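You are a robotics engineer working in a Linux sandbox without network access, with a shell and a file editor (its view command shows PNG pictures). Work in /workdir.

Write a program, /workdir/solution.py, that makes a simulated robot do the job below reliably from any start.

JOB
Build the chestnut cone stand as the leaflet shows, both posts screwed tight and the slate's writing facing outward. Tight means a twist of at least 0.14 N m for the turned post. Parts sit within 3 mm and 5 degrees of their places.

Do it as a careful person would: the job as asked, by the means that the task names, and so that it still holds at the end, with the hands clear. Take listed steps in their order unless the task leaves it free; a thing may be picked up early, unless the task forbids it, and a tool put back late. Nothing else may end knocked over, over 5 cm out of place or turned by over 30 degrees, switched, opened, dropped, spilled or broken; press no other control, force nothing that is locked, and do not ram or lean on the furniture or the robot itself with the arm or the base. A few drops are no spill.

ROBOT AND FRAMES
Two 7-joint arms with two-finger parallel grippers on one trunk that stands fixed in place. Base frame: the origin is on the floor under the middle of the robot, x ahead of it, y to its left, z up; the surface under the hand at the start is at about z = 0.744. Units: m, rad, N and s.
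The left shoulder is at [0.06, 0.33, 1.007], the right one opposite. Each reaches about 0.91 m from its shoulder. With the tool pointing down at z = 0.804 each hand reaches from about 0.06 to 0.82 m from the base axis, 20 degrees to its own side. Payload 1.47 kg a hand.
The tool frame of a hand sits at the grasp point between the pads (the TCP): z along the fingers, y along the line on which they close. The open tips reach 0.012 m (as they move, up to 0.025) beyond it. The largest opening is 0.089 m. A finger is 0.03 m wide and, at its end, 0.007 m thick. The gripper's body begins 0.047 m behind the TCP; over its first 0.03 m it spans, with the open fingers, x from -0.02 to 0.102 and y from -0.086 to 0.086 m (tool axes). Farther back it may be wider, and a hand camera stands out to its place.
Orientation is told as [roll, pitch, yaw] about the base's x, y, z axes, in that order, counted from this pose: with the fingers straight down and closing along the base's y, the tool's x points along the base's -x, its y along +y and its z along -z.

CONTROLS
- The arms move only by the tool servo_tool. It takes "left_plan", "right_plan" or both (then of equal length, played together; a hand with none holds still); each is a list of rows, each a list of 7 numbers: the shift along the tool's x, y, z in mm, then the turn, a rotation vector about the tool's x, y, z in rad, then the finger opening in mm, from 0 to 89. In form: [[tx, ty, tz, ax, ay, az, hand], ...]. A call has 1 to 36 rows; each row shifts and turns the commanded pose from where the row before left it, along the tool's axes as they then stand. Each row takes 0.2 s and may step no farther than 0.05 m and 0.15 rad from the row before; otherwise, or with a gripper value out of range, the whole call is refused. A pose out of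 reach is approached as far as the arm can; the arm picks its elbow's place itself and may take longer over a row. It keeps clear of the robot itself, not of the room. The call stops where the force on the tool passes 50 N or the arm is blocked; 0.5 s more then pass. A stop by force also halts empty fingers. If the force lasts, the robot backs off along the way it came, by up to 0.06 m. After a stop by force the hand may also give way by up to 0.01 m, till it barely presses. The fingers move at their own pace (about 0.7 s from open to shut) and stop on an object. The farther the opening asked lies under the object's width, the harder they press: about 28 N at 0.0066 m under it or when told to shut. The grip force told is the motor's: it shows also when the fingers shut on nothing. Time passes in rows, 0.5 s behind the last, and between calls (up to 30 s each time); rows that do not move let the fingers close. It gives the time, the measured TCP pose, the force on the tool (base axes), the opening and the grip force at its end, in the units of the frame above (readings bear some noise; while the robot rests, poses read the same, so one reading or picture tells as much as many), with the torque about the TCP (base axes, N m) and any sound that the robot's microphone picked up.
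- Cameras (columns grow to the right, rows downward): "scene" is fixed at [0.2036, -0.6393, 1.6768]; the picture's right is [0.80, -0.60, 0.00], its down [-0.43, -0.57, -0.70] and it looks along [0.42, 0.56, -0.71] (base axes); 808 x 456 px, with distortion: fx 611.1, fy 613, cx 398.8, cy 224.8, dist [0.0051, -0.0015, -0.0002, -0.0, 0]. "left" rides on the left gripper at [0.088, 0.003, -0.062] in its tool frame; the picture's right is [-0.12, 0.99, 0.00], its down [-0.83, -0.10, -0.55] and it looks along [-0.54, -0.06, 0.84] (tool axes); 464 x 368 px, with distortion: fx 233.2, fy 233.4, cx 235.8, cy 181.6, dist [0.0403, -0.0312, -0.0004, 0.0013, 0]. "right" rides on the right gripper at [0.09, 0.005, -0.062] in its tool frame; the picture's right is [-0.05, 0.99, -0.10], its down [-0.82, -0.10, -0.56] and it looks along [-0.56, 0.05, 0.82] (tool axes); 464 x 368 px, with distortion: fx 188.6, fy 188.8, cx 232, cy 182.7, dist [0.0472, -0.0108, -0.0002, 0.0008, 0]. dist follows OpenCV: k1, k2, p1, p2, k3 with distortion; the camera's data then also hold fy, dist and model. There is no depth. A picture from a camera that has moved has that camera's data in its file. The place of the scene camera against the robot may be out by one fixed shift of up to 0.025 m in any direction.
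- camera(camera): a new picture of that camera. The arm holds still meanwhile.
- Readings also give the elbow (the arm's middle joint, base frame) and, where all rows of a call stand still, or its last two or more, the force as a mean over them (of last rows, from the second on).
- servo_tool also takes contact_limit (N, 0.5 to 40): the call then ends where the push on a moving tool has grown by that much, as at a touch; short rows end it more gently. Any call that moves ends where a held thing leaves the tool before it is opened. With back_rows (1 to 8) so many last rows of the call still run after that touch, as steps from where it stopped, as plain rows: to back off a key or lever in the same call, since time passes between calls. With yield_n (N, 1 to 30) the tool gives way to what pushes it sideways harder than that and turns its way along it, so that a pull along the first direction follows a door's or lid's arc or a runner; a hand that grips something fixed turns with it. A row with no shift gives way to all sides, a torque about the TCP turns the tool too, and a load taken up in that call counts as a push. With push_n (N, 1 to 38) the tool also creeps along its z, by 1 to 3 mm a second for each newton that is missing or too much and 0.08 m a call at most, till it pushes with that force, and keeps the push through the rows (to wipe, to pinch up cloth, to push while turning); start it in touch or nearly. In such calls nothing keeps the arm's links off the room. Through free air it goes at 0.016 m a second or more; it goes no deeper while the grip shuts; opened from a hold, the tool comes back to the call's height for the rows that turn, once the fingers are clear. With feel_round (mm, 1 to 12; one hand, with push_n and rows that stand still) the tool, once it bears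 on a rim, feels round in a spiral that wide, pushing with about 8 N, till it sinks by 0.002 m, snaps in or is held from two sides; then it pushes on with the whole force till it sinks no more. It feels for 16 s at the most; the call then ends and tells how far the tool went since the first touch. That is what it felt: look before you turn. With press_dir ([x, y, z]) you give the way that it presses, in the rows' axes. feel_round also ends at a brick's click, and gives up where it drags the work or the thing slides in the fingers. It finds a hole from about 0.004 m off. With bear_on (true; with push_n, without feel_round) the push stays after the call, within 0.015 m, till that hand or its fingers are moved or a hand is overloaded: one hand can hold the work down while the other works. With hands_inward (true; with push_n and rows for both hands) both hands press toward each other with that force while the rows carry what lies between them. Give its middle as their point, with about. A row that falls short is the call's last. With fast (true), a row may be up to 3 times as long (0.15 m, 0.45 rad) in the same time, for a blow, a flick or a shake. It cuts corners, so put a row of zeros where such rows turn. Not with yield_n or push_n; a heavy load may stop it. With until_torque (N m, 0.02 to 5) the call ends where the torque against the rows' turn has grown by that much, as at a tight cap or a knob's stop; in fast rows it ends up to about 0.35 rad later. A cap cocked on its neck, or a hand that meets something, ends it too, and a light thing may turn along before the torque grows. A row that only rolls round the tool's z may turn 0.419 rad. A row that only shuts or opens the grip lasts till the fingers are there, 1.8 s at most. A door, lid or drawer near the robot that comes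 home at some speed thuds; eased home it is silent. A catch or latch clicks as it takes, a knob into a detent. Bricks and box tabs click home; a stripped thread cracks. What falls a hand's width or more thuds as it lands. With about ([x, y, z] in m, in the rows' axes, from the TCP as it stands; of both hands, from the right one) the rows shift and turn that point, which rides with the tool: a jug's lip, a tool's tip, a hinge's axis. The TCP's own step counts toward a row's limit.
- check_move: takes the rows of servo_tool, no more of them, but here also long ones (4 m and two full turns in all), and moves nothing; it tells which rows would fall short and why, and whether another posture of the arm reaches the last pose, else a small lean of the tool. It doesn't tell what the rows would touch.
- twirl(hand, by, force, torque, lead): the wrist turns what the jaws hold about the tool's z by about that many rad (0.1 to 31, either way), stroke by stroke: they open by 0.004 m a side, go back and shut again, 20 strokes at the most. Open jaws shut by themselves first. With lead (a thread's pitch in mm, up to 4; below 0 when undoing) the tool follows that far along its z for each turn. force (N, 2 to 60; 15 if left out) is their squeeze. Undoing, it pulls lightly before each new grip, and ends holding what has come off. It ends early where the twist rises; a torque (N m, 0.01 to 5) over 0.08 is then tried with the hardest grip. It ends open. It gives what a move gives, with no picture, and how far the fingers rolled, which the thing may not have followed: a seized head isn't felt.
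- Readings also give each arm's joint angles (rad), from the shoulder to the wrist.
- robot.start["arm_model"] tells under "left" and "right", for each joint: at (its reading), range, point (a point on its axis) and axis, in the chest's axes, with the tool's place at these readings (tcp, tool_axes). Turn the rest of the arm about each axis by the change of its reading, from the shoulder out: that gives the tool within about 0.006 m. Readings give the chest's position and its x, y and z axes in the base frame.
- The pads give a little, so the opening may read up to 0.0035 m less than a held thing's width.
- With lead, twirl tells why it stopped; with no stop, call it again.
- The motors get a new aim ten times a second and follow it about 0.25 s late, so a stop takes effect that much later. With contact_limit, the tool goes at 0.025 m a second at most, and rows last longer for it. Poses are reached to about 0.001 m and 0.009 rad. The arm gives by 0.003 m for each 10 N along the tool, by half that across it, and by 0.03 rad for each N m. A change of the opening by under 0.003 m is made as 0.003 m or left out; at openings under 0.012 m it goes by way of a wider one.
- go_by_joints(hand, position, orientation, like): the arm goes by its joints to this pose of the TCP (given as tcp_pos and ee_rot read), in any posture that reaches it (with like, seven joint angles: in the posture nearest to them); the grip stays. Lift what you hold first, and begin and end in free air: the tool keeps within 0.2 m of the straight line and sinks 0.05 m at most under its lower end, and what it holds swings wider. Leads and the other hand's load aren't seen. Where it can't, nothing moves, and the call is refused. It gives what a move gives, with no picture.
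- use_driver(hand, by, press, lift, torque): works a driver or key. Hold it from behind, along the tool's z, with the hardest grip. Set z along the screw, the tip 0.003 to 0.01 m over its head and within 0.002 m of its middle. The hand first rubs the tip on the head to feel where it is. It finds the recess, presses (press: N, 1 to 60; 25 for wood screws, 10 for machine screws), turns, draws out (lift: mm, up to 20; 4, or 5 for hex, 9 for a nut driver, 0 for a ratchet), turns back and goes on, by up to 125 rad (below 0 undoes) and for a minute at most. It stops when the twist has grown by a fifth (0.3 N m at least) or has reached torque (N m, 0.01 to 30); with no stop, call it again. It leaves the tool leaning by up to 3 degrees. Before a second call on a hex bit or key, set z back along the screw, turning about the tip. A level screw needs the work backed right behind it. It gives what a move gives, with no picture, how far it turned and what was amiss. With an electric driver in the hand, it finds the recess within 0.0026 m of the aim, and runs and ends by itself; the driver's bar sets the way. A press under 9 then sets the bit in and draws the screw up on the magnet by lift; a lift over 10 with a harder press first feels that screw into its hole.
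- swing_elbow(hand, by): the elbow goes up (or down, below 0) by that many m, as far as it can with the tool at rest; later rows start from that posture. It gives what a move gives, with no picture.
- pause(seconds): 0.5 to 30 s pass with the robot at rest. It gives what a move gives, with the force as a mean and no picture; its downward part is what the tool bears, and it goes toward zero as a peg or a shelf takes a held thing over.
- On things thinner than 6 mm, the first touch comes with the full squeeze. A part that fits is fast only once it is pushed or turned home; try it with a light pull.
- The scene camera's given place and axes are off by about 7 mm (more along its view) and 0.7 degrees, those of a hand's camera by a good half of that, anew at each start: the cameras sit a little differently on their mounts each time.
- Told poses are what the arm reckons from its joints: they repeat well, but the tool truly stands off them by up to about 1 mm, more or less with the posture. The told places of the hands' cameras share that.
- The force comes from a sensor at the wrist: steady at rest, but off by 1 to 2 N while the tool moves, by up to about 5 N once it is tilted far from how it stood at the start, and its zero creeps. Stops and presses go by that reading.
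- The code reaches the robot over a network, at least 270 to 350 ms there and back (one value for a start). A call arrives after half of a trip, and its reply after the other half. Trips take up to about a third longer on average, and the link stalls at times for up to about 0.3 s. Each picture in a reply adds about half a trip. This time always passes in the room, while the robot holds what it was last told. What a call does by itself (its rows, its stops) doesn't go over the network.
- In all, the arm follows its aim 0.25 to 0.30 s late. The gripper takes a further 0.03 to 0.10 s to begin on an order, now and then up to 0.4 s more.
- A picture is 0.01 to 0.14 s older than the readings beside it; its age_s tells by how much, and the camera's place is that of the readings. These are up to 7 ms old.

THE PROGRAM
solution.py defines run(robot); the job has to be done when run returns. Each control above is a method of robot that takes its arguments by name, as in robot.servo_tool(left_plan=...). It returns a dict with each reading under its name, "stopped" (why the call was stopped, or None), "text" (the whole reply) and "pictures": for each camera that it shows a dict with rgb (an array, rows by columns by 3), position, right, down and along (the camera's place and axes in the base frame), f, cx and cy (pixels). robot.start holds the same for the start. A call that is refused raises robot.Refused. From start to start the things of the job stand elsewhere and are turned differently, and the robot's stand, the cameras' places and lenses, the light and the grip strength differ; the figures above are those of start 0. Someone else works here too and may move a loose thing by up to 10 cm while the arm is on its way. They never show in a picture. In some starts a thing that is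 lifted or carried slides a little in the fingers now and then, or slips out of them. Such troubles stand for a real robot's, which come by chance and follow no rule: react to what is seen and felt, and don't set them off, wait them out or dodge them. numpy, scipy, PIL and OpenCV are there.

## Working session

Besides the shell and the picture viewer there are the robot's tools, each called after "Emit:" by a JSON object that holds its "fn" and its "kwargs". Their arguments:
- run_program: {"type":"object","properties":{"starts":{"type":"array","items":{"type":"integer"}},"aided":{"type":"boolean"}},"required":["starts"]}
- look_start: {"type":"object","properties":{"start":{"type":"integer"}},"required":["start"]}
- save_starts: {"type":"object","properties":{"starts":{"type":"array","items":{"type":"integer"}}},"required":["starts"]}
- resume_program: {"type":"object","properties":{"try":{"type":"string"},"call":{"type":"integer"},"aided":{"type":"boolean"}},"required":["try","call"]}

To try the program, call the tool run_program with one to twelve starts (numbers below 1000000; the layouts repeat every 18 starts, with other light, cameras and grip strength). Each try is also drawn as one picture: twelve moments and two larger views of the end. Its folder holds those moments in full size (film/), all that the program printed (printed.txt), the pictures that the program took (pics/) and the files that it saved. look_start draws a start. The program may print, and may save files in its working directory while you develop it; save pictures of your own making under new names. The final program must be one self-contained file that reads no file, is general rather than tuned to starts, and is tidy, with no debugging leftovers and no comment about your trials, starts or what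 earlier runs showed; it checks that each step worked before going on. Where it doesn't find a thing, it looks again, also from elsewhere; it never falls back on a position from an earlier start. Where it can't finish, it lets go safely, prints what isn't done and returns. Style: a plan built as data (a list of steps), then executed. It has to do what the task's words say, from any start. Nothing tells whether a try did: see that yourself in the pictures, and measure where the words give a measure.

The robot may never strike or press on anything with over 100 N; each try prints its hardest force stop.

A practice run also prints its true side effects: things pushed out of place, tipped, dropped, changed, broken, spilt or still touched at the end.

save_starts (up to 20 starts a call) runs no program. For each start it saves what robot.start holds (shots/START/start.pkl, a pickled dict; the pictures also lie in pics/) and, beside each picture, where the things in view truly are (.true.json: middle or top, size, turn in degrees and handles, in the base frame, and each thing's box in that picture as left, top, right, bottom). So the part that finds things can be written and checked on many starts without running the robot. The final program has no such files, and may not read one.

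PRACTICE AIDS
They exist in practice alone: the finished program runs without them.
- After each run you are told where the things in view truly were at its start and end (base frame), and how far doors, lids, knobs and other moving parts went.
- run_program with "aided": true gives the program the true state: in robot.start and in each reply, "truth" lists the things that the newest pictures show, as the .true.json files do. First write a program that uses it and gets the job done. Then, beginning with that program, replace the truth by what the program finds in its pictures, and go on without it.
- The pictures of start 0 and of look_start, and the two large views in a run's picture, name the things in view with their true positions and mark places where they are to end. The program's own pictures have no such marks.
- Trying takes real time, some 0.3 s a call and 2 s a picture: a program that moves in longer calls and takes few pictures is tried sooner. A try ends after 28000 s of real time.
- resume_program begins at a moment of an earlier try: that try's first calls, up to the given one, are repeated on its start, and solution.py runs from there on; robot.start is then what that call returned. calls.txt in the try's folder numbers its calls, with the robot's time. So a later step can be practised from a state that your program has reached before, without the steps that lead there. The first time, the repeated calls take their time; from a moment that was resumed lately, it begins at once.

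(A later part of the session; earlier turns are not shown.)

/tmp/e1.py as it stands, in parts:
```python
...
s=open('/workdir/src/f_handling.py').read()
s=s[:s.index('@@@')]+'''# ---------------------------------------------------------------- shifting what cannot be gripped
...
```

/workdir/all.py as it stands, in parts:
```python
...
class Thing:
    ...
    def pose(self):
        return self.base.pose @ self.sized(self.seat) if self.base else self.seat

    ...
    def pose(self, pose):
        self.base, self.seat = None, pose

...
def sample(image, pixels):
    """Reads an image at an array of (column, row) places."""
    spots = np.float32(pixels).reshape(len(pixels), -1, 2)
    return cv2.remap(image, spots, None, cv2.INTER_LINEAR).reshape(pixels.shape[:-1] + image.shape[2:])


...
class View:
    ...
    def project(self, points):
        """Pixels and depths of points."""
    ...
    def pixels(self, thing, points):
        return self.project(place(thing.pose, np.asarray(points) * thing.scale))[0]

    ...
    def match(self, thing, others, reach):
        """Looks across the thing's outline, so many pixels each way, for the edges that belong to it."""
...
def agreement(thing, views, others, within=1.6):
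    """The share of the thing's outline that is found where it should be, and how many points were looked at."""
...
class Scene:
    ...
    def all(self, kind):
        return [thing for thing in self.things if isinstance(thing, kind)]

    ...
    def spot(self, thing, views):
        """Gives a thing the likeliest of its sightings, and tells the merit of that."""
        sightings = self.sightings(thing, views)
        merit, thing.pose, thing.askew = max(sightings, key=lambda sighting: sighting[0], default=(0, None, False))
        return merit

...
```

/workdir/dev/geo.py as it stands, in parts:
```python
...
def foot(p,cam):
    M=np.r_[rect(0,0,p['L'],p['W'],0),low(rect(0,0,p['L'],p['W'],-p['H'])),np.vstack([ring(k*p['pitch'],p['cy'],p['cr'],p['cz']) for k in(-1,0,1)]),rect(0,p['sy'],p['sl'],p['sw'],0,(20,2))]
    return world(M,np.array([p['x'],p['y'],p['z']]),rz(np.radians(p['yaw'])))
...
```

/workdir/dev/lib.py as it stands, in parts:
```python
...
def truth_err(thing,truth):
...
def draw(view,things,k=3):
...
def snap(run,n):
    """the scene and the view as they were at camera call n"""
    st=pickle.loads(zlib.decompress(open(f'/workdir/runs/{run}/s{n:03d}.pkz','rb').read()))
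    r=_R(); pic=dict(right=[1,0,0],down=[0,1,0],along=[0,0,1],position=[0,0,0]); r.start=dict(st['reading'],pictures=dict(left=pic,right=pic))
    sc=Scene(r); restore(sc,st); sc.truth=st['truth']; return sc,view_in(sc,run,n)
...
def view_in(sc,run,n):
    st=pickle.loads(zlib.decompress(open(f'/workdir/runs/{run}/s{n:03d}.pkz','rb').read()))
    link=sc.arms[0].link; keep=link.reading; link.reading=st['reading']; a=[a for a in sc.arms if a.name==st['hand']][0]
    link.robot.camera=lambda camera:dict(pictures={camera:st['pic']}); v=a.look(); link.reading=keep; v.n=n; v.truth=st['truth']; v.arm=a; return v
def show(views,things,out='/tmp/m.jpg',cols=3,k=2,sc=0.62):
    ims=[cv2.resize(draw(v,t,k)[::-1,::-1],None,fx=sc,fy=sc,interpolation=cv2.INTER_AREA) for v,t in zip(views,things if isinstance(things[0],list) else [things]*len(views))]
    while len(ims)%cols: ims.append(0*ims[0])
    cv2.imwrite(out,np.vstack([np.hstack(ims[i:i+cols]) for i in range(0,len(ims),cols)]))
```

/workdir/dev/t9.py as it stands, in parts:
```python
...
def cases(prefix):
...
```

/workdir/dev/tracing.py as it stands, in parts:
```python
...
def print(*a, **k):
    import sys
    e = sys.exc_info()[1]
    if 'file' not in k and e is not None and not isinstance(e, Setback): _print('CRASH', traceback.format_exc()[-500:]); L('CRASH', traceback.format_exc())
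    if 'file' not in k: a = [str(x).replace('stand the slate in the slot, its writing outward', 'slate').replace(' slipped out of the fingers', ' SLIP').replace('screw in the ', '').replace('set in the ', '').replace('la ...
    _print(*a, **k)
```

View /tmp/m.jpg

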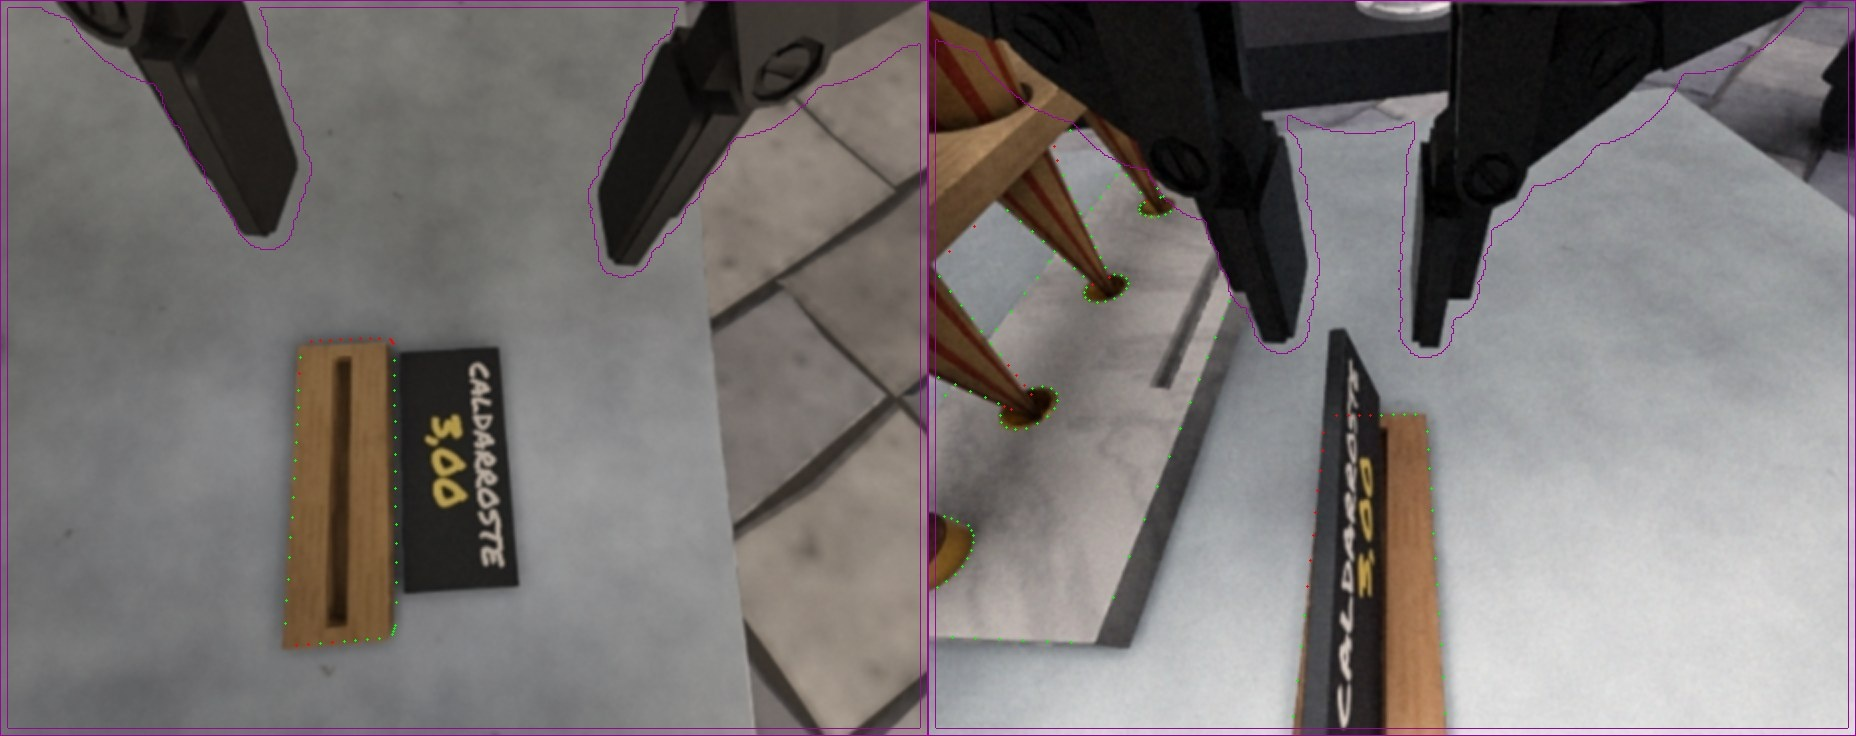

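```bash
cd /workdir && cat dev/lib.py dev/t34.py; sed -n '/^class Thing/,/^class Foot/p;/^class Slate/,/^class Room/p' src/b_things.py
```

```text
import glob,sys,pickle,time,re
sys.path.insert(0,'/workdir/dev')
exec(compile(''.join(open(f).read() for f in sorted(glob.glob('/workdir/src/*.py'))),'/workdir/all.py','exec'))
open('/workdir/all.py','w').write(''.join(open(f).read() for f in sorted(glob.glob('/workdir/src/*.py'))))
np.set_printoptions(precision=2,suppress=True,linewidth=200)
KIND={'marble foot':(Foot,16),'holed rail':(Rail,6),'paper cone':(Cone,80),'turned post':(Post,51.5),'price slate':(Slate,30),'slate holder':(Holder,8)}
def truth_err(thing,truth):
    c=[(t,KIND[t['name']][1]) for t in truth if t['name'] in KIND and KIND[t['name']][0] is type(thing)]
    if not c: return None
    t,h=min(c,key=lambda c:norm(thing.point(0,0,c[1])-1000*np.array(c[0]['centre'])))
    e=thing.point(0,0,h)-1000*np.array(t['centre'])
    ax=thing.pose[:3,2] if type(thing) in (Cone,Post) else thing.pose[:3,0]
    a=np.degrees(np.arctan2(ax[1],ax[0]))-t['yaw']+(90 if type(thing) is Cone else 0)
    per=180 if type(thing) in (Rail,Holder,Slate) else 360
    return np.r_[e,(a+per/2)%per-per/2]
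def draw(view,things,k=3):
    im=cv2.resize(view.rgb[...,::-1].clip(0,255).astype(np.uint8),None,fx=k,fy=k,interpolation=cv2.INTER_CUBIC)
    m=cv2.resize((view.screen<5e3).astype(np.uint8),None,fx=k,fy=k,interpolation=cv2.INTER_NEAREST)
    cv2.drawContours(im,cv2.findContours(m,cv2.RETR_LIST,cv2.CHAIN_APPROX_NONE)[0],-1,(255,0,255),1)
    for t in things:
        m=view.match(t,things,3)
        if not m: continue
        for p,f,o in zip(view.pixels(t,m.points),m.found,m.offset):
            cv2.circle(im,np.round((p+.5)*k-.5).astype(int).tolist(),1+(k>2),(0,255,0) if f and abs(o)<1.6 else (0,0,255),-1)
    return im
def load_views(s):
    log=pickle.load(open(f'/workdir/runs/013_start{s}/log.pkl','rb')); cams={}; out=[]; truth={}
    for e in log:
        h=e['hand']; r=e['reading']
        for t in r['truth']: truth[(t['name'],tuple(t['centre']))]=t
        T=frame(Rotation.from_euler('xyz',r[h+'_ee_rot']).as_matrix(),1000*np.array(r[h+'_tcp_pos']))@DOWN
        if e['tag']=='start': cams[h]=Camera(e['pic'],T); continue
        b=hand_balls(89); v=View(e['pic'],cams[h],place(T,b[:,:3]),b[:,3]); v.tag=e['tag']; v.hand=h; out.append(v)
    return out,list(truth.values()),cams
import zlib
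class _R:
    class Refused(Exception): pass
def snap(run,n):
    """the scene and the view as they were at camera call n"""
    st=pickle.loads(zlib.decompress(open(f'/workdir/runs/{run}/s{n:03d}.pkz','rb').read()))
    r=_R(); pic=dict(right=[1,0,0],down=[0,1,0],along=[0,0,1],position=[0,0,0]); r.start=dict(st['reading'],pictures=dict(left=pic,right=pic))
    sc=Scene(r); restore(sc,st); sc.truth=st['truth']; return sc,view_in(sc,run,n)
def restore(sc,st):
    sc.things=[globals()[k](1) for k,_ in st['things']]
    for t,(_,d) in zip(sc.things,st['things']):
        t.__dict__.update(d); t.base=None if d['base'] is None else sc.things[d['base']]
        if t.base: t.seat=next((s for s in t.seats if np.allclose(s,t.seat,atol=6)),t.seat)
    if sc.things: sc.foot=sc.things[0]
    sc.room.__dict__.update(st['room'])
    for a,d in zip(sc.arms,st['arms']):
        a.camera.__dict__.update(d['camera']); a.opening,a.aim,a.hold=d['opening'],d['aim'],d['hold']; a.held=None if d['held'] is None else sc.things[d['held']]
def view_in(sc,run,n):
    st=pickle.loads(zlib.decompress(open(f'/workdir/runs/{run}/s{n:03d}.pkz','rb').read()))
    link=sc.arms[0].link; keep=link.reading; link.reading=st['reading']; a=[a for a in sc.arms if a.name==st['hand']][0]
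    link.robot.camera=lambda camera:dict(pictures={camera:st['pic']}); v=a.look(); link.reading=keep; v.n=n; v.truth=st['truth']; v.arm=a; return v
def show(views,things,out='/tmp/m.jpg',cols=3,k=2,sc=0.62):
    ims=[cv2.resize(draw(v,t,k)[::-1,::-1],None,fx=sc,fy=sc,interpolation=cv2.INTER_AREA) for v,t in zip(views,things if isinstance(things[0],list) else [things]*len(views))]
    while len(ims)%cols: ims.append(0*ims[0])
    cv2.imwrite(out,np.vstack([np.hstack(ims[i:i+cols]) for i in range(0,len(ims),cols)]))
"""re-find a kind from the last views of runs: t34.py Kind:run[:n] ..."""
from lib import *
for arg in sys.argv[1:]:
    K,run,*n=arg.split(':'); K=globals()[K]
    L=[l for l in open(f'/workdir/runs/{run}/log.txt') if 'fit foot' in l and re.search(r'\[\d+, \d+, \d+, \d+\] share',l) and (not n or int(l.split()[0])<=int(n[0]))]
    ns=eval(re.search(r'\] (\[[0-9, ]+\]) share',L[-1]).group(1)); sc,v=snap(run,ns[-1]); views=[view_in(sc,run,n) for n in ns]
    tr=[x for v in views for x in v.truth or []]
    for t in sc.loose(K): sc.forget(t)
    t=K(sc.foot.scale); t0=time.time(); m=sc.spot(t,views); print(arg,'%.2f'%m,t.askew,'%.1fs'%(time.time()-t0),m and (truth_err(t,tr),t.pose[2,:3]))
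    if m:
        sc.things.append(t); t0=time.time(); st=plan_shove(sc,t)
        print('     %.1fs'%(time.time()-t0),st and (st.arm.name,st.press,round(float(st.cost),1),st.way[:2,3],'z',st.tool[:3,2],'tips',place(st.tool,[[0,0,tip_length(0)]])[0]-t.centre))
class Thing:
    """A thing with a pose. Its shape is given at nominal size; all parts of a kit share one scale."""
    tone = WARM
    soft = False
    press = 3.0  # N; the push at which it counts as touching down
    slant = radians(4.5)  # how far it may stand askew in its seat
    rests = [np.eye(4)]  # how it can lie on the table
    middle = np.zeros(3)
    seats = []  # where things of this kind belong, in the foot's frame
    play_in_hand = (1, 0.3, 1.5, 0.003, 0.006, 0.003)  # how far it may lie otherwise in the fingers than it was gripped
    play_in_seat = (1.5, 1.5, 3, 0.03, 0.03, 0)  # how far it may end up off its seat

    def __init__(self, scale):
        self.scale = scale
        self.base, self.seat = None, np.eye(4)  # the thing that it is fitted to, if any, and its pose on that
        self.askew = False  # whether it was found leaning on something

    @property
    def pose(self):
        return self.base.pose @ self.sized(self.seat) if self.base else self.seat

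    @pose.setter
    def pose(self, pose):
        self.base, self.seat = None, pose

    def sized(self, pose):
        return frame(pose[:3, :3], pose[:3, 3] * self.scale)

    def point(self, x, y, z):
        return place(self.pose, [np.array([x, y, z]) * self.scale])[0]

    @property
    def centre(self):
        return self.point(*self.middle)

    def balls_at(self, pose):
        own = self.balls * self.scale
        return place(pose, own[:, :3]), own[:, 3]

    def distance(self, points):
        return self.scale * self.solid((points - self.pose[:3, 3]) @ (self.pose[:3, :3] / self.scale))

    def probes(self, rest):
        """Rows (x, y, z, tone, weight) that tell where the resting thing is (weight > 0) and is not."""
        level = place(rest, [self.middle])[0, Z]
        points = grid(np.arange(-180, 181, 4), np.arange(-60, 61, 4), [level])
        depth = self.solid(place(inv(rest), points))
        groups = [(points[depth < -2], 1), (points[(depth > 4) & (depth < 9)], -1)]
        picked = [(group[np.linspace(0, len(group) - 1, 47).astype(int)], sign) for group, sign in groups]
        return np.vstack([np.c_[group, np.tile([self.tone, sign / 47], (47, 1))] for group, sign in picked])


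class Foot(Thing):
class Slate(Thing):
    """Its origin is in the middle of its lower edge; once it is read, the writing is on the side of -y."""
    name = 'slate'
    tone = DARK
    slant = radians(2.3)
    middle = np.array([0, 0, 30.0])
    seats = [shift(0, -40, 15)]
    play_in_seat = (2.5, 0.7, 2.5, 0.15, 0.04, 0.01)
    rests = [shift(0, 30, 3.5) @ turn(X, pi / 2), np.eye(4)]
    balls = grid(np.linspace(-60, 60, 7), [0], [5, 30, 55], [8])

    def solid(self, p):
        return box_distance(p, 130, 7, 60)

    def outline(self, eye):
        return box_outline(eye, (130, 7, 60), DARK)

    def probes(self, rest):
        rows = np.vstack([grid(range(-56, 57, 16), [0], [8, 52], [DARK], [1 / 16]),
                          grid([-75, 75], [0], [8, 52], [DARK], [-0.6 / 4]),
                          grid(range(-48, 49, 32), [0], [-10, 70], [DARK], [-0.4 / 8])])
        return np.c_[place(rest, rows[:, :3]).round(1), rows[:, 3:]]


class Holder(Thing):
    name = 'slate holder'
    middle = np.array([0, 0, 8.0])
    groove = shift(z=6)
    balls = grid([-67, 0, 67], [-17, 17], [8], [8])

    def solid(self, p):
        return box_distance(p, 150, 50, 16)

    def outline(self, eye):
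        return box_outline(eye, (150, 50, 16), WARM)

    def probes(self, rest):
        """The holder is looked for with the slate in it."""
        return np.vstack([super().probes(rest), grid(range(-54, 55, 12), [0], [40], [DARK], [0.06])])


class Room:
```

```bash
cd /workdir/dev && cat > t40.py <<'E'
from lib import *
sc,v=snap('033_start47',517); sl=sc.all(Slate)[0]
m=v.match(sl,sc.things,3); print(m.found.mean(), m.offset.round(1)); print(agreement(sl,[v],sc.things))
p=v.pixels(sl,[[0,0,10],[-50,0,10],[0,0,-50],[0,0,90]]); print(sample(v.light,p),sample(v.warmth,p),sample(v.tones,p))
sc2,v2=snap('033_start40',510); v3=view_in(sc2,'033_start40',507); v4=view_in(sc2,'033_start40',505)
show([v,v2,v3,v4],[sc.things]+[sc2.things]*3,cols=2,sc=0.9)
E
OMP_NUM_THREADS=1 python3 t40.py
```

```text
0.9565217391304348 [-0.   0.1  0.2  0.  -0.  -0.1  0.   0.1 -0.  -0.  -0.  -0.1 -0.1 -0.1 -0.7 -0.3 -0.4 -0.6 -0.6 -0.5 -0.1 -0.5 -0.6 -0.7 -0.5 -0.3 -1.  -0.9 -0.3 -0.3 -0.2 -0.2 -0.5 -0.4 -0.4 -0.3 -0.2 -1.  -1.
 -1.1 -1.1 -1.2 -1.1 -1.2 -1.2 -1.1]
(np.float64(0.9166666666666666), 46)
[1.3  1.23 1.26 0.6 ] [ 0.07  0.07 -0.    0.38] [[0.   0.   1.   0.  ]
 [0.   0.   1.   0.  ]
 [0.   0.   0.   0.  ]
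 [1.   0.   0.   0.21]]
```

View /tmp/m.jpg

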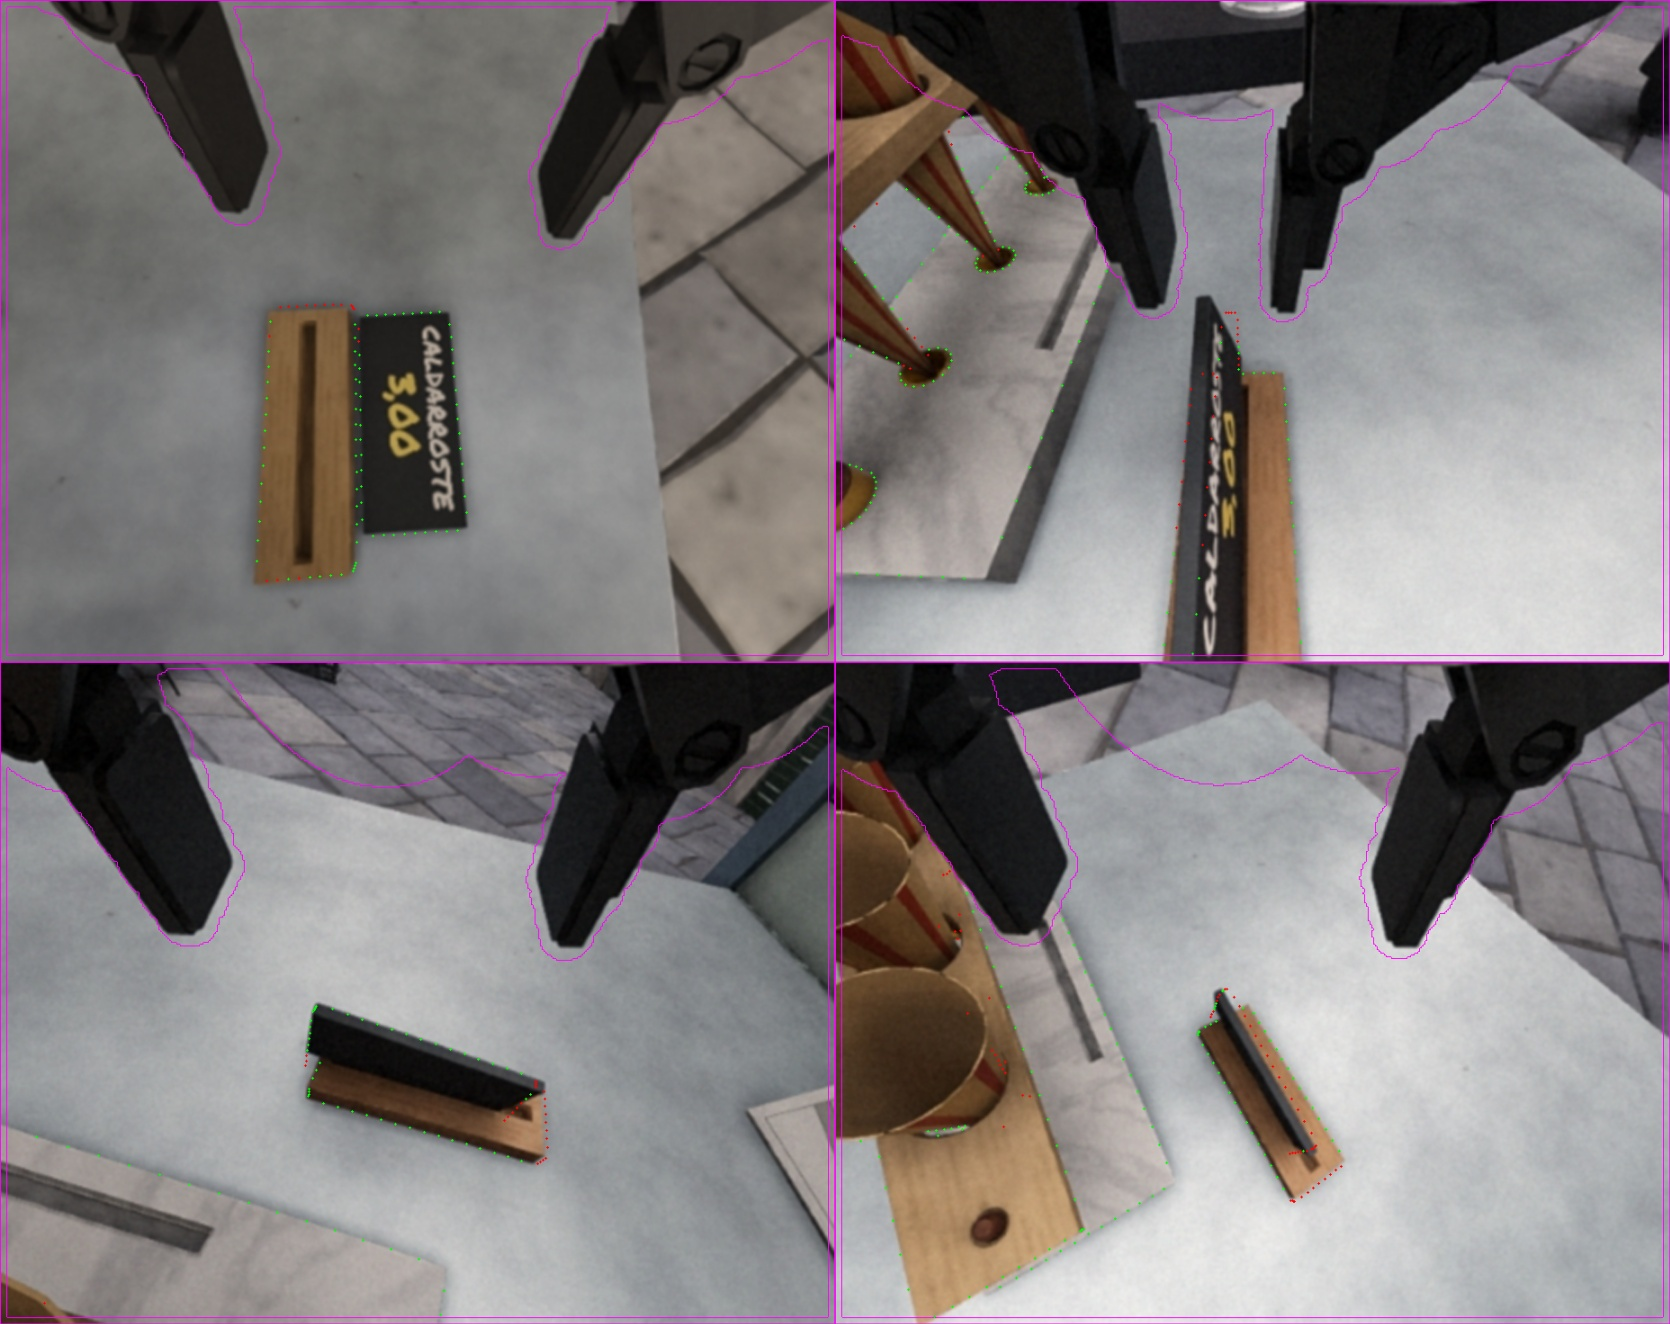

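```bash
cd /workdir/dev && cat > t41.py <<'E'
"""regression: all re-finds of a kind in logged runs: t41.py Kind part nparts [glob]"""
from lib import *
import os
K=globals()[sys.argv[1]]; part,parts=int(sys.argv[2]),int(sys.argv[3]); cases=[]
for d in sorted(glob.glob('/workdir/runs/'+(sys.argv[4] if len(sys.argv)>4 else '03[0-9]_*'))):
    if not os.path.exists(d+'/log.txt'): continue
    step=0; last={}
    for l in open(d+'/log.txt'):
        if ' STEP ' in l: step=int(l.split()[3])
        m=re.search(r'fit %s@.*\] (\[[0-9, ]+\]) share'%K.name,l)
        if m and step>1 and len(ns:=tuple(eval(m.group(1))))>=4: last[ns]=1
    cases+=[(os.path.basename(d),ns) for ns in last]
for run,ns in cases[part::parts]:
    try: sc,v=snap(run,ns[-1]); views=[view_in(sc,run,n) for n in ns]
    except Exception as e: print(run,'skip',e); continue
    tr=[x for v in views for x in v.truth or []]
    if K is Slate or K is Rail:
        for t in sc.all(K): sc.things.remove(t)
    else: sc0,_=snap(run,ns[0]); 
    t=K(sc.foot.scale); t0=time.time(); m=sc.spot(t,views); e=truth_err(t,tr) if m else None
    print(run,ns[-1],len(ns),'%.2f'%m,'A' if t.askew else '-','%.0fs'%(time.time()-t0),*((e,'up',t.pose[2,:3],'BAD' if norm(e[:3])>3 else '') if e is not None else ['NONE']),flush=True)
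E
export OMP_NUM_THREADS=1; (timeout 550 python3 t41.py Slate 0 2 > /tmp/a1.txt 2>&1 &  timeout 550 python3 t41.py Slate 1 2 > /tmp/a2.txt 2>&1; wait); sort /tmp/a1.txt /tmp/a2.txt > /tmp/base_slate.txt; cat /tmp/base_slate.txt | sed 's/  */ /g'
```

```text
030_start17 650 4 1.34 A 4s [ 19.56 -26.74 30.18 0.08] up [-0.09 0.02 1. ] BAD
030_start17 654 6 1.43 A 6s [ 3.45 -4.11 0.31 0.25] up [-0.01 0.93 -0.36] BAD
031_start36 606 4 1.53 A 3s [-0.6 -0.33 -3.34 -0.09] up [-0.03 0.94 0.33] BAD
031_start36 610 6 1.64 A 4s [-0.57 -0.27 -1.43 0.09] up [ 0.02 0.94 -0.34] 
031_start36 631 4 1.70 A 3s [-0.59 -0.15 -4.66 -0.32] up [ 0.01 0.95 -0.31] BAD
031_start36 653 4 1.70 A 3s [ 0.18 -0.36 -4.88 0.53] up [ 0.01 0.95 -0.3 ] BAD
031_start36 674 4 1.55 A 3s [ 0.33 0.06 -4.48 -0.37] up [ 0.01 0.95 -0.32] BAD
031_start36 678 6 1.64 A 4s [-0.23 0.07 -2.14 -0.34] up [-0. 0.94 -0.35] 
031_start36 699 4 1.50 A 3s [ 0.21 -0.22 -4.39 -0.45] up [-0.01 0.96 0.29] BAD
031_start36 703 6 1.68 A 4s [-0.38 -0.13 -2.1 -0.32] up [-0. 0.94 -0.34] 
031_start36 724 4 1.61 A 3s [-1.04 -0.03 -3.23 -0.25] up [0. 0.93 0.36] BAD
031_start36 728 6 1.65 A 4s [-0.92 -0.03 -2.06 -0.21] up [0. 0.94 0.35] 
031_start36 749 4 1.51 A 3s [ 0.32 -0.23 -4.44 -0.33] up [-0.01 0.95 0.3 ] BAD
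031_start36 790 4 1.56 A 3s [ 0.43 -0.18 -3.27 -0.46] up [-0.01 0.95 0.31] BAD
031_start36 794 6 1.75 A 4s [-0.31 -0.1 -0.88 -0.13] up [-0. 0.94 0.34] 
031_start36 815 4 1.60 A 3s [ 0.33 0.05 -3.52 -0.3 ] up [-0.02 0.95 0.3 ] BAD
031_start36 819 6 1.66 A 4s [-0.31 -0.15 -1.05 -0.01] up [-0. 0.94 0.34] 
031_start41 435 4 1.71 A 4s [ 0.77 0.14 2.03 -0.15] up [ 0. -0. 1.] 
031_start41 439 6 1.72 A 6s [-0.02 0.92 -1.64 0.36] up [-0.01 -0.01 1. ] 
031_start41 454 10 1.69 A 9s [ 0.34 0.06 0.31 -0.11] up [-0. -0. 1.] 
031_start41 467 4 1.69 A 4s [ 0.73 0.17 1.46 -0.19] up [ 0. -0.01 1. ] 
031_start41 471 6 1.70 A 5s [-0.28 0.62 -1.78 0.21] up [-0.01 -0.01 1. ] 
031_start41 486 10 1.75 A 8s [ 0.05 -0.31 -1.02 -0.26] up [-0.01 -0.03 1. ] 
031_start41 499 4 1.71 A 4s [ 0.71 0.05 2.39 -0.24] up [ 0.01 -0. 1. ] 
031_start41 503 6 1.72 A 5s [-0.28 0.74 -1.73 0.23] up [-0.01 -0.01 1. ] 
031_start41 518 10 1.75 A 9s [ 0.12 -0.37 -0.69 -0.31] up [-0. -0.03 1. ] 
031_start41 531 4 1.69 A 4s [ 0.89 -0.1 2.39 -0.33] up [ 0.01 -0.01 1. ] 
031_start41 535 6 1.72 A 5s [-0.13 0.73 -2.1 0.23] up [-0.01 -0.01 1. ] 
031_start41 550 10 1.75 A 9s [ 0.06 -0.58 -1.07 -0.23] up [-0.01 -0.04 1. ] 
031_start41 563 4 1.74 A 4s [ 0.66 0.09 1.8 -0.23] up [-0.01 -0. 1. ] 
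031_start41 567 6 1.72 A 5s [-0.28 0.63 -1.86 0.14] up [-0.01 -0.01 1. ] 
031_start41 582 10 1.70 A 8s [ 0.2 0.05 0.38 -0.19] up [-0. -0. 1.] 
031_start41 595 4 1.71 A 4s [ 0.78 0.1 1.17 -0.18] up [-0. -0. 1.] 
031_start41 599 6 1.74 A 5s [-0.19 0.74 -1.92 0.27] up [-0.01 -0.01 1. ] 
031_start41 614 10 1.71 A 8s [ 0.31 0.03 -0.2 -0.32] up [-0.01 -0.01 1. ] 
031_start41 627 4 1.73 A 4s [ 0.91 0.2 1.79 -0.3 ] up [ 0. -0.01 1. ] 
031_start41 631 6 1.69 A 5s [-0.1 0.67 -2.03 0.14] up [-0.01 -0.02 1. ] 
031_start41 646 10 1.76 A 9s [ 0.03 -0.5 -0.99 -0.26] up [-0.01 -0.04 1. ] 
031_start41 659 4 1.73 A 4s [ 0.93 0.04 1.65 -0.11] up [-0. -0. 1.] 
031_start41 663 6 1.74 A 5s [-0.02 0.78 -2.15 0.38] up [-0.01 -0.01 1. ] 
031_start41 678 10 1.70 A 9s [ 0.2 0.16 -0.08 -0.2 ] up [-0.01 -0. 1. ] 
031_start42 391 4 1.75 - 5s [-1.01 0.61 0.79 -0.09] up [0. 1. 0.] 
031_start42 395 6 1.83 - 1s [-0.61 0.47 0.79 -0.07] up [0. 1. 0.] 
031_start42 417 4 1.98 - 1s [-0.6 1. 0.79 0.58] up [0. 1. 0.] 
031_start46 413 4 1.95 - 1s [ 0.99 -0.43 1.09 0.12] up [0. 1. 0.] 
031_start48 420 4 1.74 A 5s [ 0.68 -0.05 0.53 -1.1 ] up [ 0.03 -0.19 0.98] 
031_start48 434 10 1.67 A 11s [ 1.16 -0.85 -1.63 -0.22] up [-0.01 -0.24 0.97] 
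031_start48 446 4 1.74 A 4s [ 0.62 -0.12 0.43 -1.01] up [ 0.02 -0.18 0.98] 
031_start48 460 10 1.65 A 11s [ 1.17 -1.01 -1.57 -0.26] up [-0.01 -0.23 0.97] 
031_start48 472 4 1.74 A 4s [ 0.49 -0.02 0.52 -0.99] up [ 0.02 -0.19 0.98] 
031_start48 486 10 1.52 A 10s [ 1.27 -0.29 -0.42 -0.64] up [ 0.01 -0.23 0.97] 
031_start48 498 4 1.74 A 4s [ 0.51 -0.2 0.05 -0.97] up [ 0.02 -0.19 0.98] 
031_start48 512 10 1.75 A 10s [ 0.64 0.05 0.2 -0.68] up [ 0.01 -0.19 0.98] 
031_start48 524 4 1.56 A 4s [ 5.55 12.57 -7.52 -2.75] up [0.1 0.03 0.99] BAD
031_start48 538 10 1.74 A 11s [ 0.49 -0.05 -0.24 -0.66] up [ 0.01 -0.19 0.98] 
031_start48 550 4 1.74 A 4s [ 0.37 -0.27 0.46 -1. ] up [ 0.02 -0.18 0.98] 
031_start48 564 10 1.76 A 11s [ 0.73 -0.35 -0.04 -0.67] up [ 0.01 -0.19 0.98] 
031_start48 576 4 1.74 A 4s [ 0.73 -0.02 0.61 -1.22] up [ 0.03 -0.19 0.98] 
031_start48 590 10 1.74 A 11s [ 0.71 -0.34 -0.3 -0.62] up [ 0.01 -0.2 0.98] 
031_start48 602 4 1.74 A 4s [ 0.3 -0.36 0.38 -1.03] up [ 0.02 -0.18 0.98] 
031_start48 616 10 1.74 A 10s [ 0.43 -0.11 0.31 -0.69] up [ 0.01 -0.19 0.98] 
031_start49 412 4 1.22 - 4s [-16.6 18.28 -23.27 -0.52] up [0. 1. 0.] BAD
031_start49 416 6 1.63 - 6s [-0.61 0.49 1.43 -0.28] up [0. 0. 1.] 
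032_start36 389 4 1.35 A 3s [ 1.39 1.72 -2.13 -0.28] up [0.15 0.01 0.99] BAD
032_start36 393 6 1.55 A 5s [ 0.33 0.24 -2.07 0.31] up [-0. -0.03 1. ] 
032_start37 364 4 1.74 - 4s [-3.11 -0.06 1.92 0.52] up [0. 0. 1.] BAD
032_start37 369 6 1.68 - 5s [-2.63 0.37 1.92 0.51] up [0. 0. 1.] BAD
032_start43 517 4 1.44 A 3s [ 12.06 4.13 -13.75 4.98] up [-0.24 -0.34 0.91] BAD
032_start43 521 6 1.51 A 5s [-0.05 1.22 -1.69 0.17] up [0. 1. 0.] 
032_start44 363 4 1.71 A 4s [-0.14 -0.94 -2.34 0.02] up [-0.05 -0. 1. ] 
032_start44 368 6 1.73 A 5s [-0.21 -0.3 -0.88 -0.01] up [-0.07 0.01 1. ] 
032_start45 373 4 1.76 A 3s [ 0.87 -2.03 2.21 -0.21] up [-0.03 -0. 1. ] BAD
032_start48 439 4 1.66 A 4s [-1.17 -6.54 -7.9 0.52] up [ 0.06 -0.01 1. ] BAD
032_start48 443 6 1.64 A 6s [ 0.61 -0.36 -0.69 0.23] up [ 0.08 -0.02 1. ] 
033_start38 418 4 1.95 - 1s [-0.52 -0.83 0.83 -0.3 ] up [0. 1. 0.] 
033_start40 500 4 1.55 A 4s [ 4.44 -6.32 -11.88 -10.74] up [-0.09 0.24 0.97] BAD
033_start40 505 6 1.41 A 6s [ 4.64 -5.26 -12.42 -5.04] up [-0.17 0.07 0.98] BAD
033_start40 524 4 1.45 A 4s [ 4.87 -6.65 -13.01 -9.62] up [-0.11 0.23 0.97] BAD
033_start40 529 6 1.38 A 7s [ 5.33 -5.78 -13.89 -5.26] up [-0.18 0.1 0.98] BAD
033_start40 548 4 1.55 A 4s [ 4.22 -6.95 -11.51 -10.72] up [-0.1 0.26 0.96] BAD
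033_start40 553 6 1.39 A 6s [ 4.77 -5.52 -12.62 -4.89] up [-0.16 0.09 0.98] BAD
033_start40 572 4 1.47 A 4s [ 5.84 -6.99 -15.82 -8.59] up [-0.15 0.21 0.97] BAD
033_start40 577 6 1.33 A 5s [ 5.08 -5.48 -14.48 -5.32] up [-0.19 0.1 0.98] BAD
033_start40 596 4 1.54 A 4s [ 4.07 -7.06 -11.29 -10.82] up [-0.11 0.28 0.95] BAD
033_start40 601 6 1.46 A 6s [ -0.42 6.57 -22.03 0.52] up [ 0.06 -0.19 0.98] BAD
033_start40 631 4 0.00 - 5s NONE
033_start40 649 10 1.50 A 11s [-0.08 -0.88 -0.77 -0.58] up [-0.13 0.98 -0.13] 
033_start40 654 12 1.55 A 13s [-0.06 -0.8 -0.88 -0.54] up [-0.13 0.98 -0.13] 
033_start40 678 4 0.00 - 5s NONE
033_start40 696 10 1.51 A 10s [ 0.37 -0.65 -0.36 -0.07] up [-0.16 0.98 -0.1 ] 
033_start40 701 12 1.57 A 14s [ 0.43 -0.64 -0.44 -0.07] up [0.15 0.98 0.1 ] 
033_start40 724 4 1.50 A 5s [-0.45 -0.48 0.09 -0.16] up [0.16 0.98 0.11] 
033_start40 733 6 1.66 A 6s [-0.26 -0.5 -0.31 -0.19] up [0.15 0.98 0.1 ] 
033_start41 439 4 1.71 A 4s [-1.26 0.3 -4.85 1.4 ] up [-0.11 -0.04 0.99] BAD
033_start41 444 6 1.74 A 5s [-0.04 -0.19 0.34 0.64] up [-0.08 -0.01 1. ] 
033_start43 232 4 1.66 A 4s [ 0.33 0.28 -0.85 0.11] up [-0.03 -0.17 0.98] 
033_start43 236 6 1.62 A 4s [ 0.43 0.82 -1.97 0.4 ] up [ 0.01 -0.19 0.98] 
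033_start43 506 4 1.26 - 4s [ 4.36 0.58 16.78 -0.37] up [0. 0. 1.] BAD
033_start43 514 6 1.49 A 5s [0.24 0.34 0.02 0.04] up [ 0.02 0.94 -0.35] 
033_start43 539 4 1.51 A 4s [-11.44 -3.04 30.26 1.15] up [-0.05 -0.43 0.9 ] BAD
033_start43 543 6 0.00 - 5s NONE
033_start43 558 10 0.00 - 9s NONE
033_start43 571 4 0.00 - 3s NONE
033_start43 585 10 0.00 - 8s NONE
033_start43 598 4 1.24 - 3s [ 5.31 -0.42 16.78 0.24] up [0. 0. 1.] BAD
033_start43 602 6 1.49 A 6s [ 0.29 0.49 -0.22 0.45] up [ 0.02 0.94 -0.34] 
033_start43 625 4 1.51 A 4s [ 0.03 0.73 -1.93 0.36] up [ 0.02 0.95 -0.31] 
033_start43 629 6 1.81 A 5s [ 0.35 0.49 -0.2 -0.11] up [ 0. 0.94 -0.33] 
033_start43 654 4 1.54 A 3s [ 1.48 0.83 -2.5 0.27] up [-0.01 0.94 0.33] BAD
033_start43 658 6 1.78 A 5s [ 0.99 0.66 -0.96 0.18] up [-0. 0.94 0.33] 
033_start43 681 4 1.89 - 0s [0.01 0.26 0.42 0.09] up [0. 1. 0.] 
033_start43 704 4 1.89 - 1s [-0.06 0.19 0.42 -0.22] up [0. 1. 0.] 
033_start46 398 4 1.72 - 4s [-0.05 -0.93 0.66 -0.09] up [0. 0. 1.] 
033_start46 402 6 1.68 - 5s [ 0.05 -0.65 0.66 0.01] up [0. 0. 1.] 
033_start47 484 4 1.52 A 3s [ 13.49 -78.1 20.81 1.45] up [-0.06 0.18 0.98] BAD
033_start47 490 6 1.45 A 5s [-0.05 0.45 -0.57 0.16] up [0. 0.94 0.33] 
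033_start47 513 4 1.85 - 1s [ 0.4 -0.57 0.85 0.39] up [0. 1. 0.] 
033_start47 529 4 1.84 - 1s [ 0.11 -0.7 0.85 0.26] up [0. 1. 0.] 
033_start47 545 4 1.83 - 1s [ 0.34 -0.7 0.85 0.31] up [0. 1. 0.] 
033_start47 561 4 1.84 - 1s [ 0.33 -0.86 0.85 0.24] up [0. 1. 0.] 
033_start47 577 4 1.84 - 1s [ 0.71 -0.91 0.85 0.31] up [0. 1. 0.] 
033_start47 593 4 1.84 - 1s [ 0.17 -0.8 0.85 0.34] up [0. 1. 0.] 
033_start47 609 4 1.83 - 1s [ 0.24 -0.74 0.85 0.24] up [0. 1. 0.] 
```

```bash
cd /workdir/dev && cat at.py; grep -A3 "STEP 8" ../runs/033_start43/log.txt | grep STEP | cut -c1-20 | tr '\n' ' '; cat > t42.py <<'E'
from lib import *
ims=[]
for run,ns in (('033_start43',(514,543,602,629,658)),('033_start40',(654,701,733,741))):
  for n in ns:
    try: sc,v=snap(run,n)
    except Exception as e: print(e); continue
    t=[t for t in v.truth if t['name']=='price slate']
    c=1000*np.array(t[0]['centre']); print(run,n,c,t[0].get('yaw'),t[0].get('size'))
    p=v.project(c[None])[0][0]; im=draw(v,[t for t in sc.things],3)
    ims.append(cv2.getRectSubPix(im,(480,400),tuple((p*3).tolist()))[::-1,::-1])
while len(ims)%3: ims.append(0*ims[0])
cv2.imwrite('/tmp/m.jpg',np.vstack([np.hstack(ims[i:i+3]) for i in range(0,len(ims),3)]))
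E
OMP_NUM_THREADS=1 python3 t42.py
```

```text
"""at.py run:x,y,z[:n] ... : two best views of a point among the last 14 (up to n), cropped"""
from lib import *
ims=[]
for arg in sys.argv[1:]:
    run,p,*n=arg.split(':'); p=np.array(eval(p),float)
    ns=sorted(int(f.split('/')[-1][1:-4]) for f in glob.glob(f'/workdir/runs/{run}/s[0-9]*.pkz')); ns=[k for k in ns if not n or k<=int(n[0])]
    sc,v=snap(run,ns[-1]); views=[view_in(sc,run,n) for n in ns[-12:]]
    tr=min((x for v in views for x in v.truth or []),key=lambda t:norm(1000*np.array(t['centre'])-p)); print(run,ns[-1],tr)
    vs=sorted((v for v in views if v.shows(p[None])[0]),key=lambda v:norm(v.eye-p)); vs=[vs[0]]+([v for v in vs if norm(v.eye-vs[0].eye)>100] or vs)[:1]
    for v in vs:
        k=3 if norm(v.eye-p)>300 else 2
        im=draw(v,sc.things,k); c=np.int32(v.project(p[None])[0][0]*k); im=np.pad(im,((300,300),(300,300),(0,0)))[c[1]+140:c[1]+460,c[0]+130:c[0]+470][::-1,::-1].copy(); cv2.putText(im,run[9:]+' '+str(v.n),(3,14),0,.5,(255,255,0)); ims.append(im)
while len(ims)%4: ims.append(0*ims[0])
cv2.imwrite('/tmp/m.jpg',np.vstack([np.hstack(ims[i:i+4]) for i in range(0,len(ims),4)]))
 465 1173.8 STEP 8 s  490 1236.7 STEP 8 s  558 1381.4 STEP 8 s  558 1381.4 STEP 8 s  585 1438.0 STEP 8 s  629 1531.9 STEP 8 s  658 1597.6 STEP 8 s  681 1646.0 STEP 8 s  704 1694.2 STEP 8 s 033_start43 514 [ 889. -179.  758.] 102.0 [0.129, 0.007, 0.06]
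033_start43 543 [ 890. -179.  758.] 102.0 [0.129, 0.007, 0.06]
033_start43 602 [ 890. -179.  758.] 102.0 [0.129, 0.007, 0.06]
033_start43 629 [ 894. -177.  757.] 100.0 [0.129, 0.007, 0.06]
033_start43 658 [ 888. -223.  756.] 96.0 [0.129, 0.007, 0.06]
033_start40 654 [677. 123. 747.] 130.0 [0.123, 0.007, 0.057]
033_start40 701 [662. 136. 747.] 117.0 [0.123, 0.007, 0.057]
033_start40 733 [638. 144. 747.] 116.0 [0.123, 0.007, 0.057]
[Errno 2] No such file or directory: '/workdir/runs/033_start40/s741.pkz'
```

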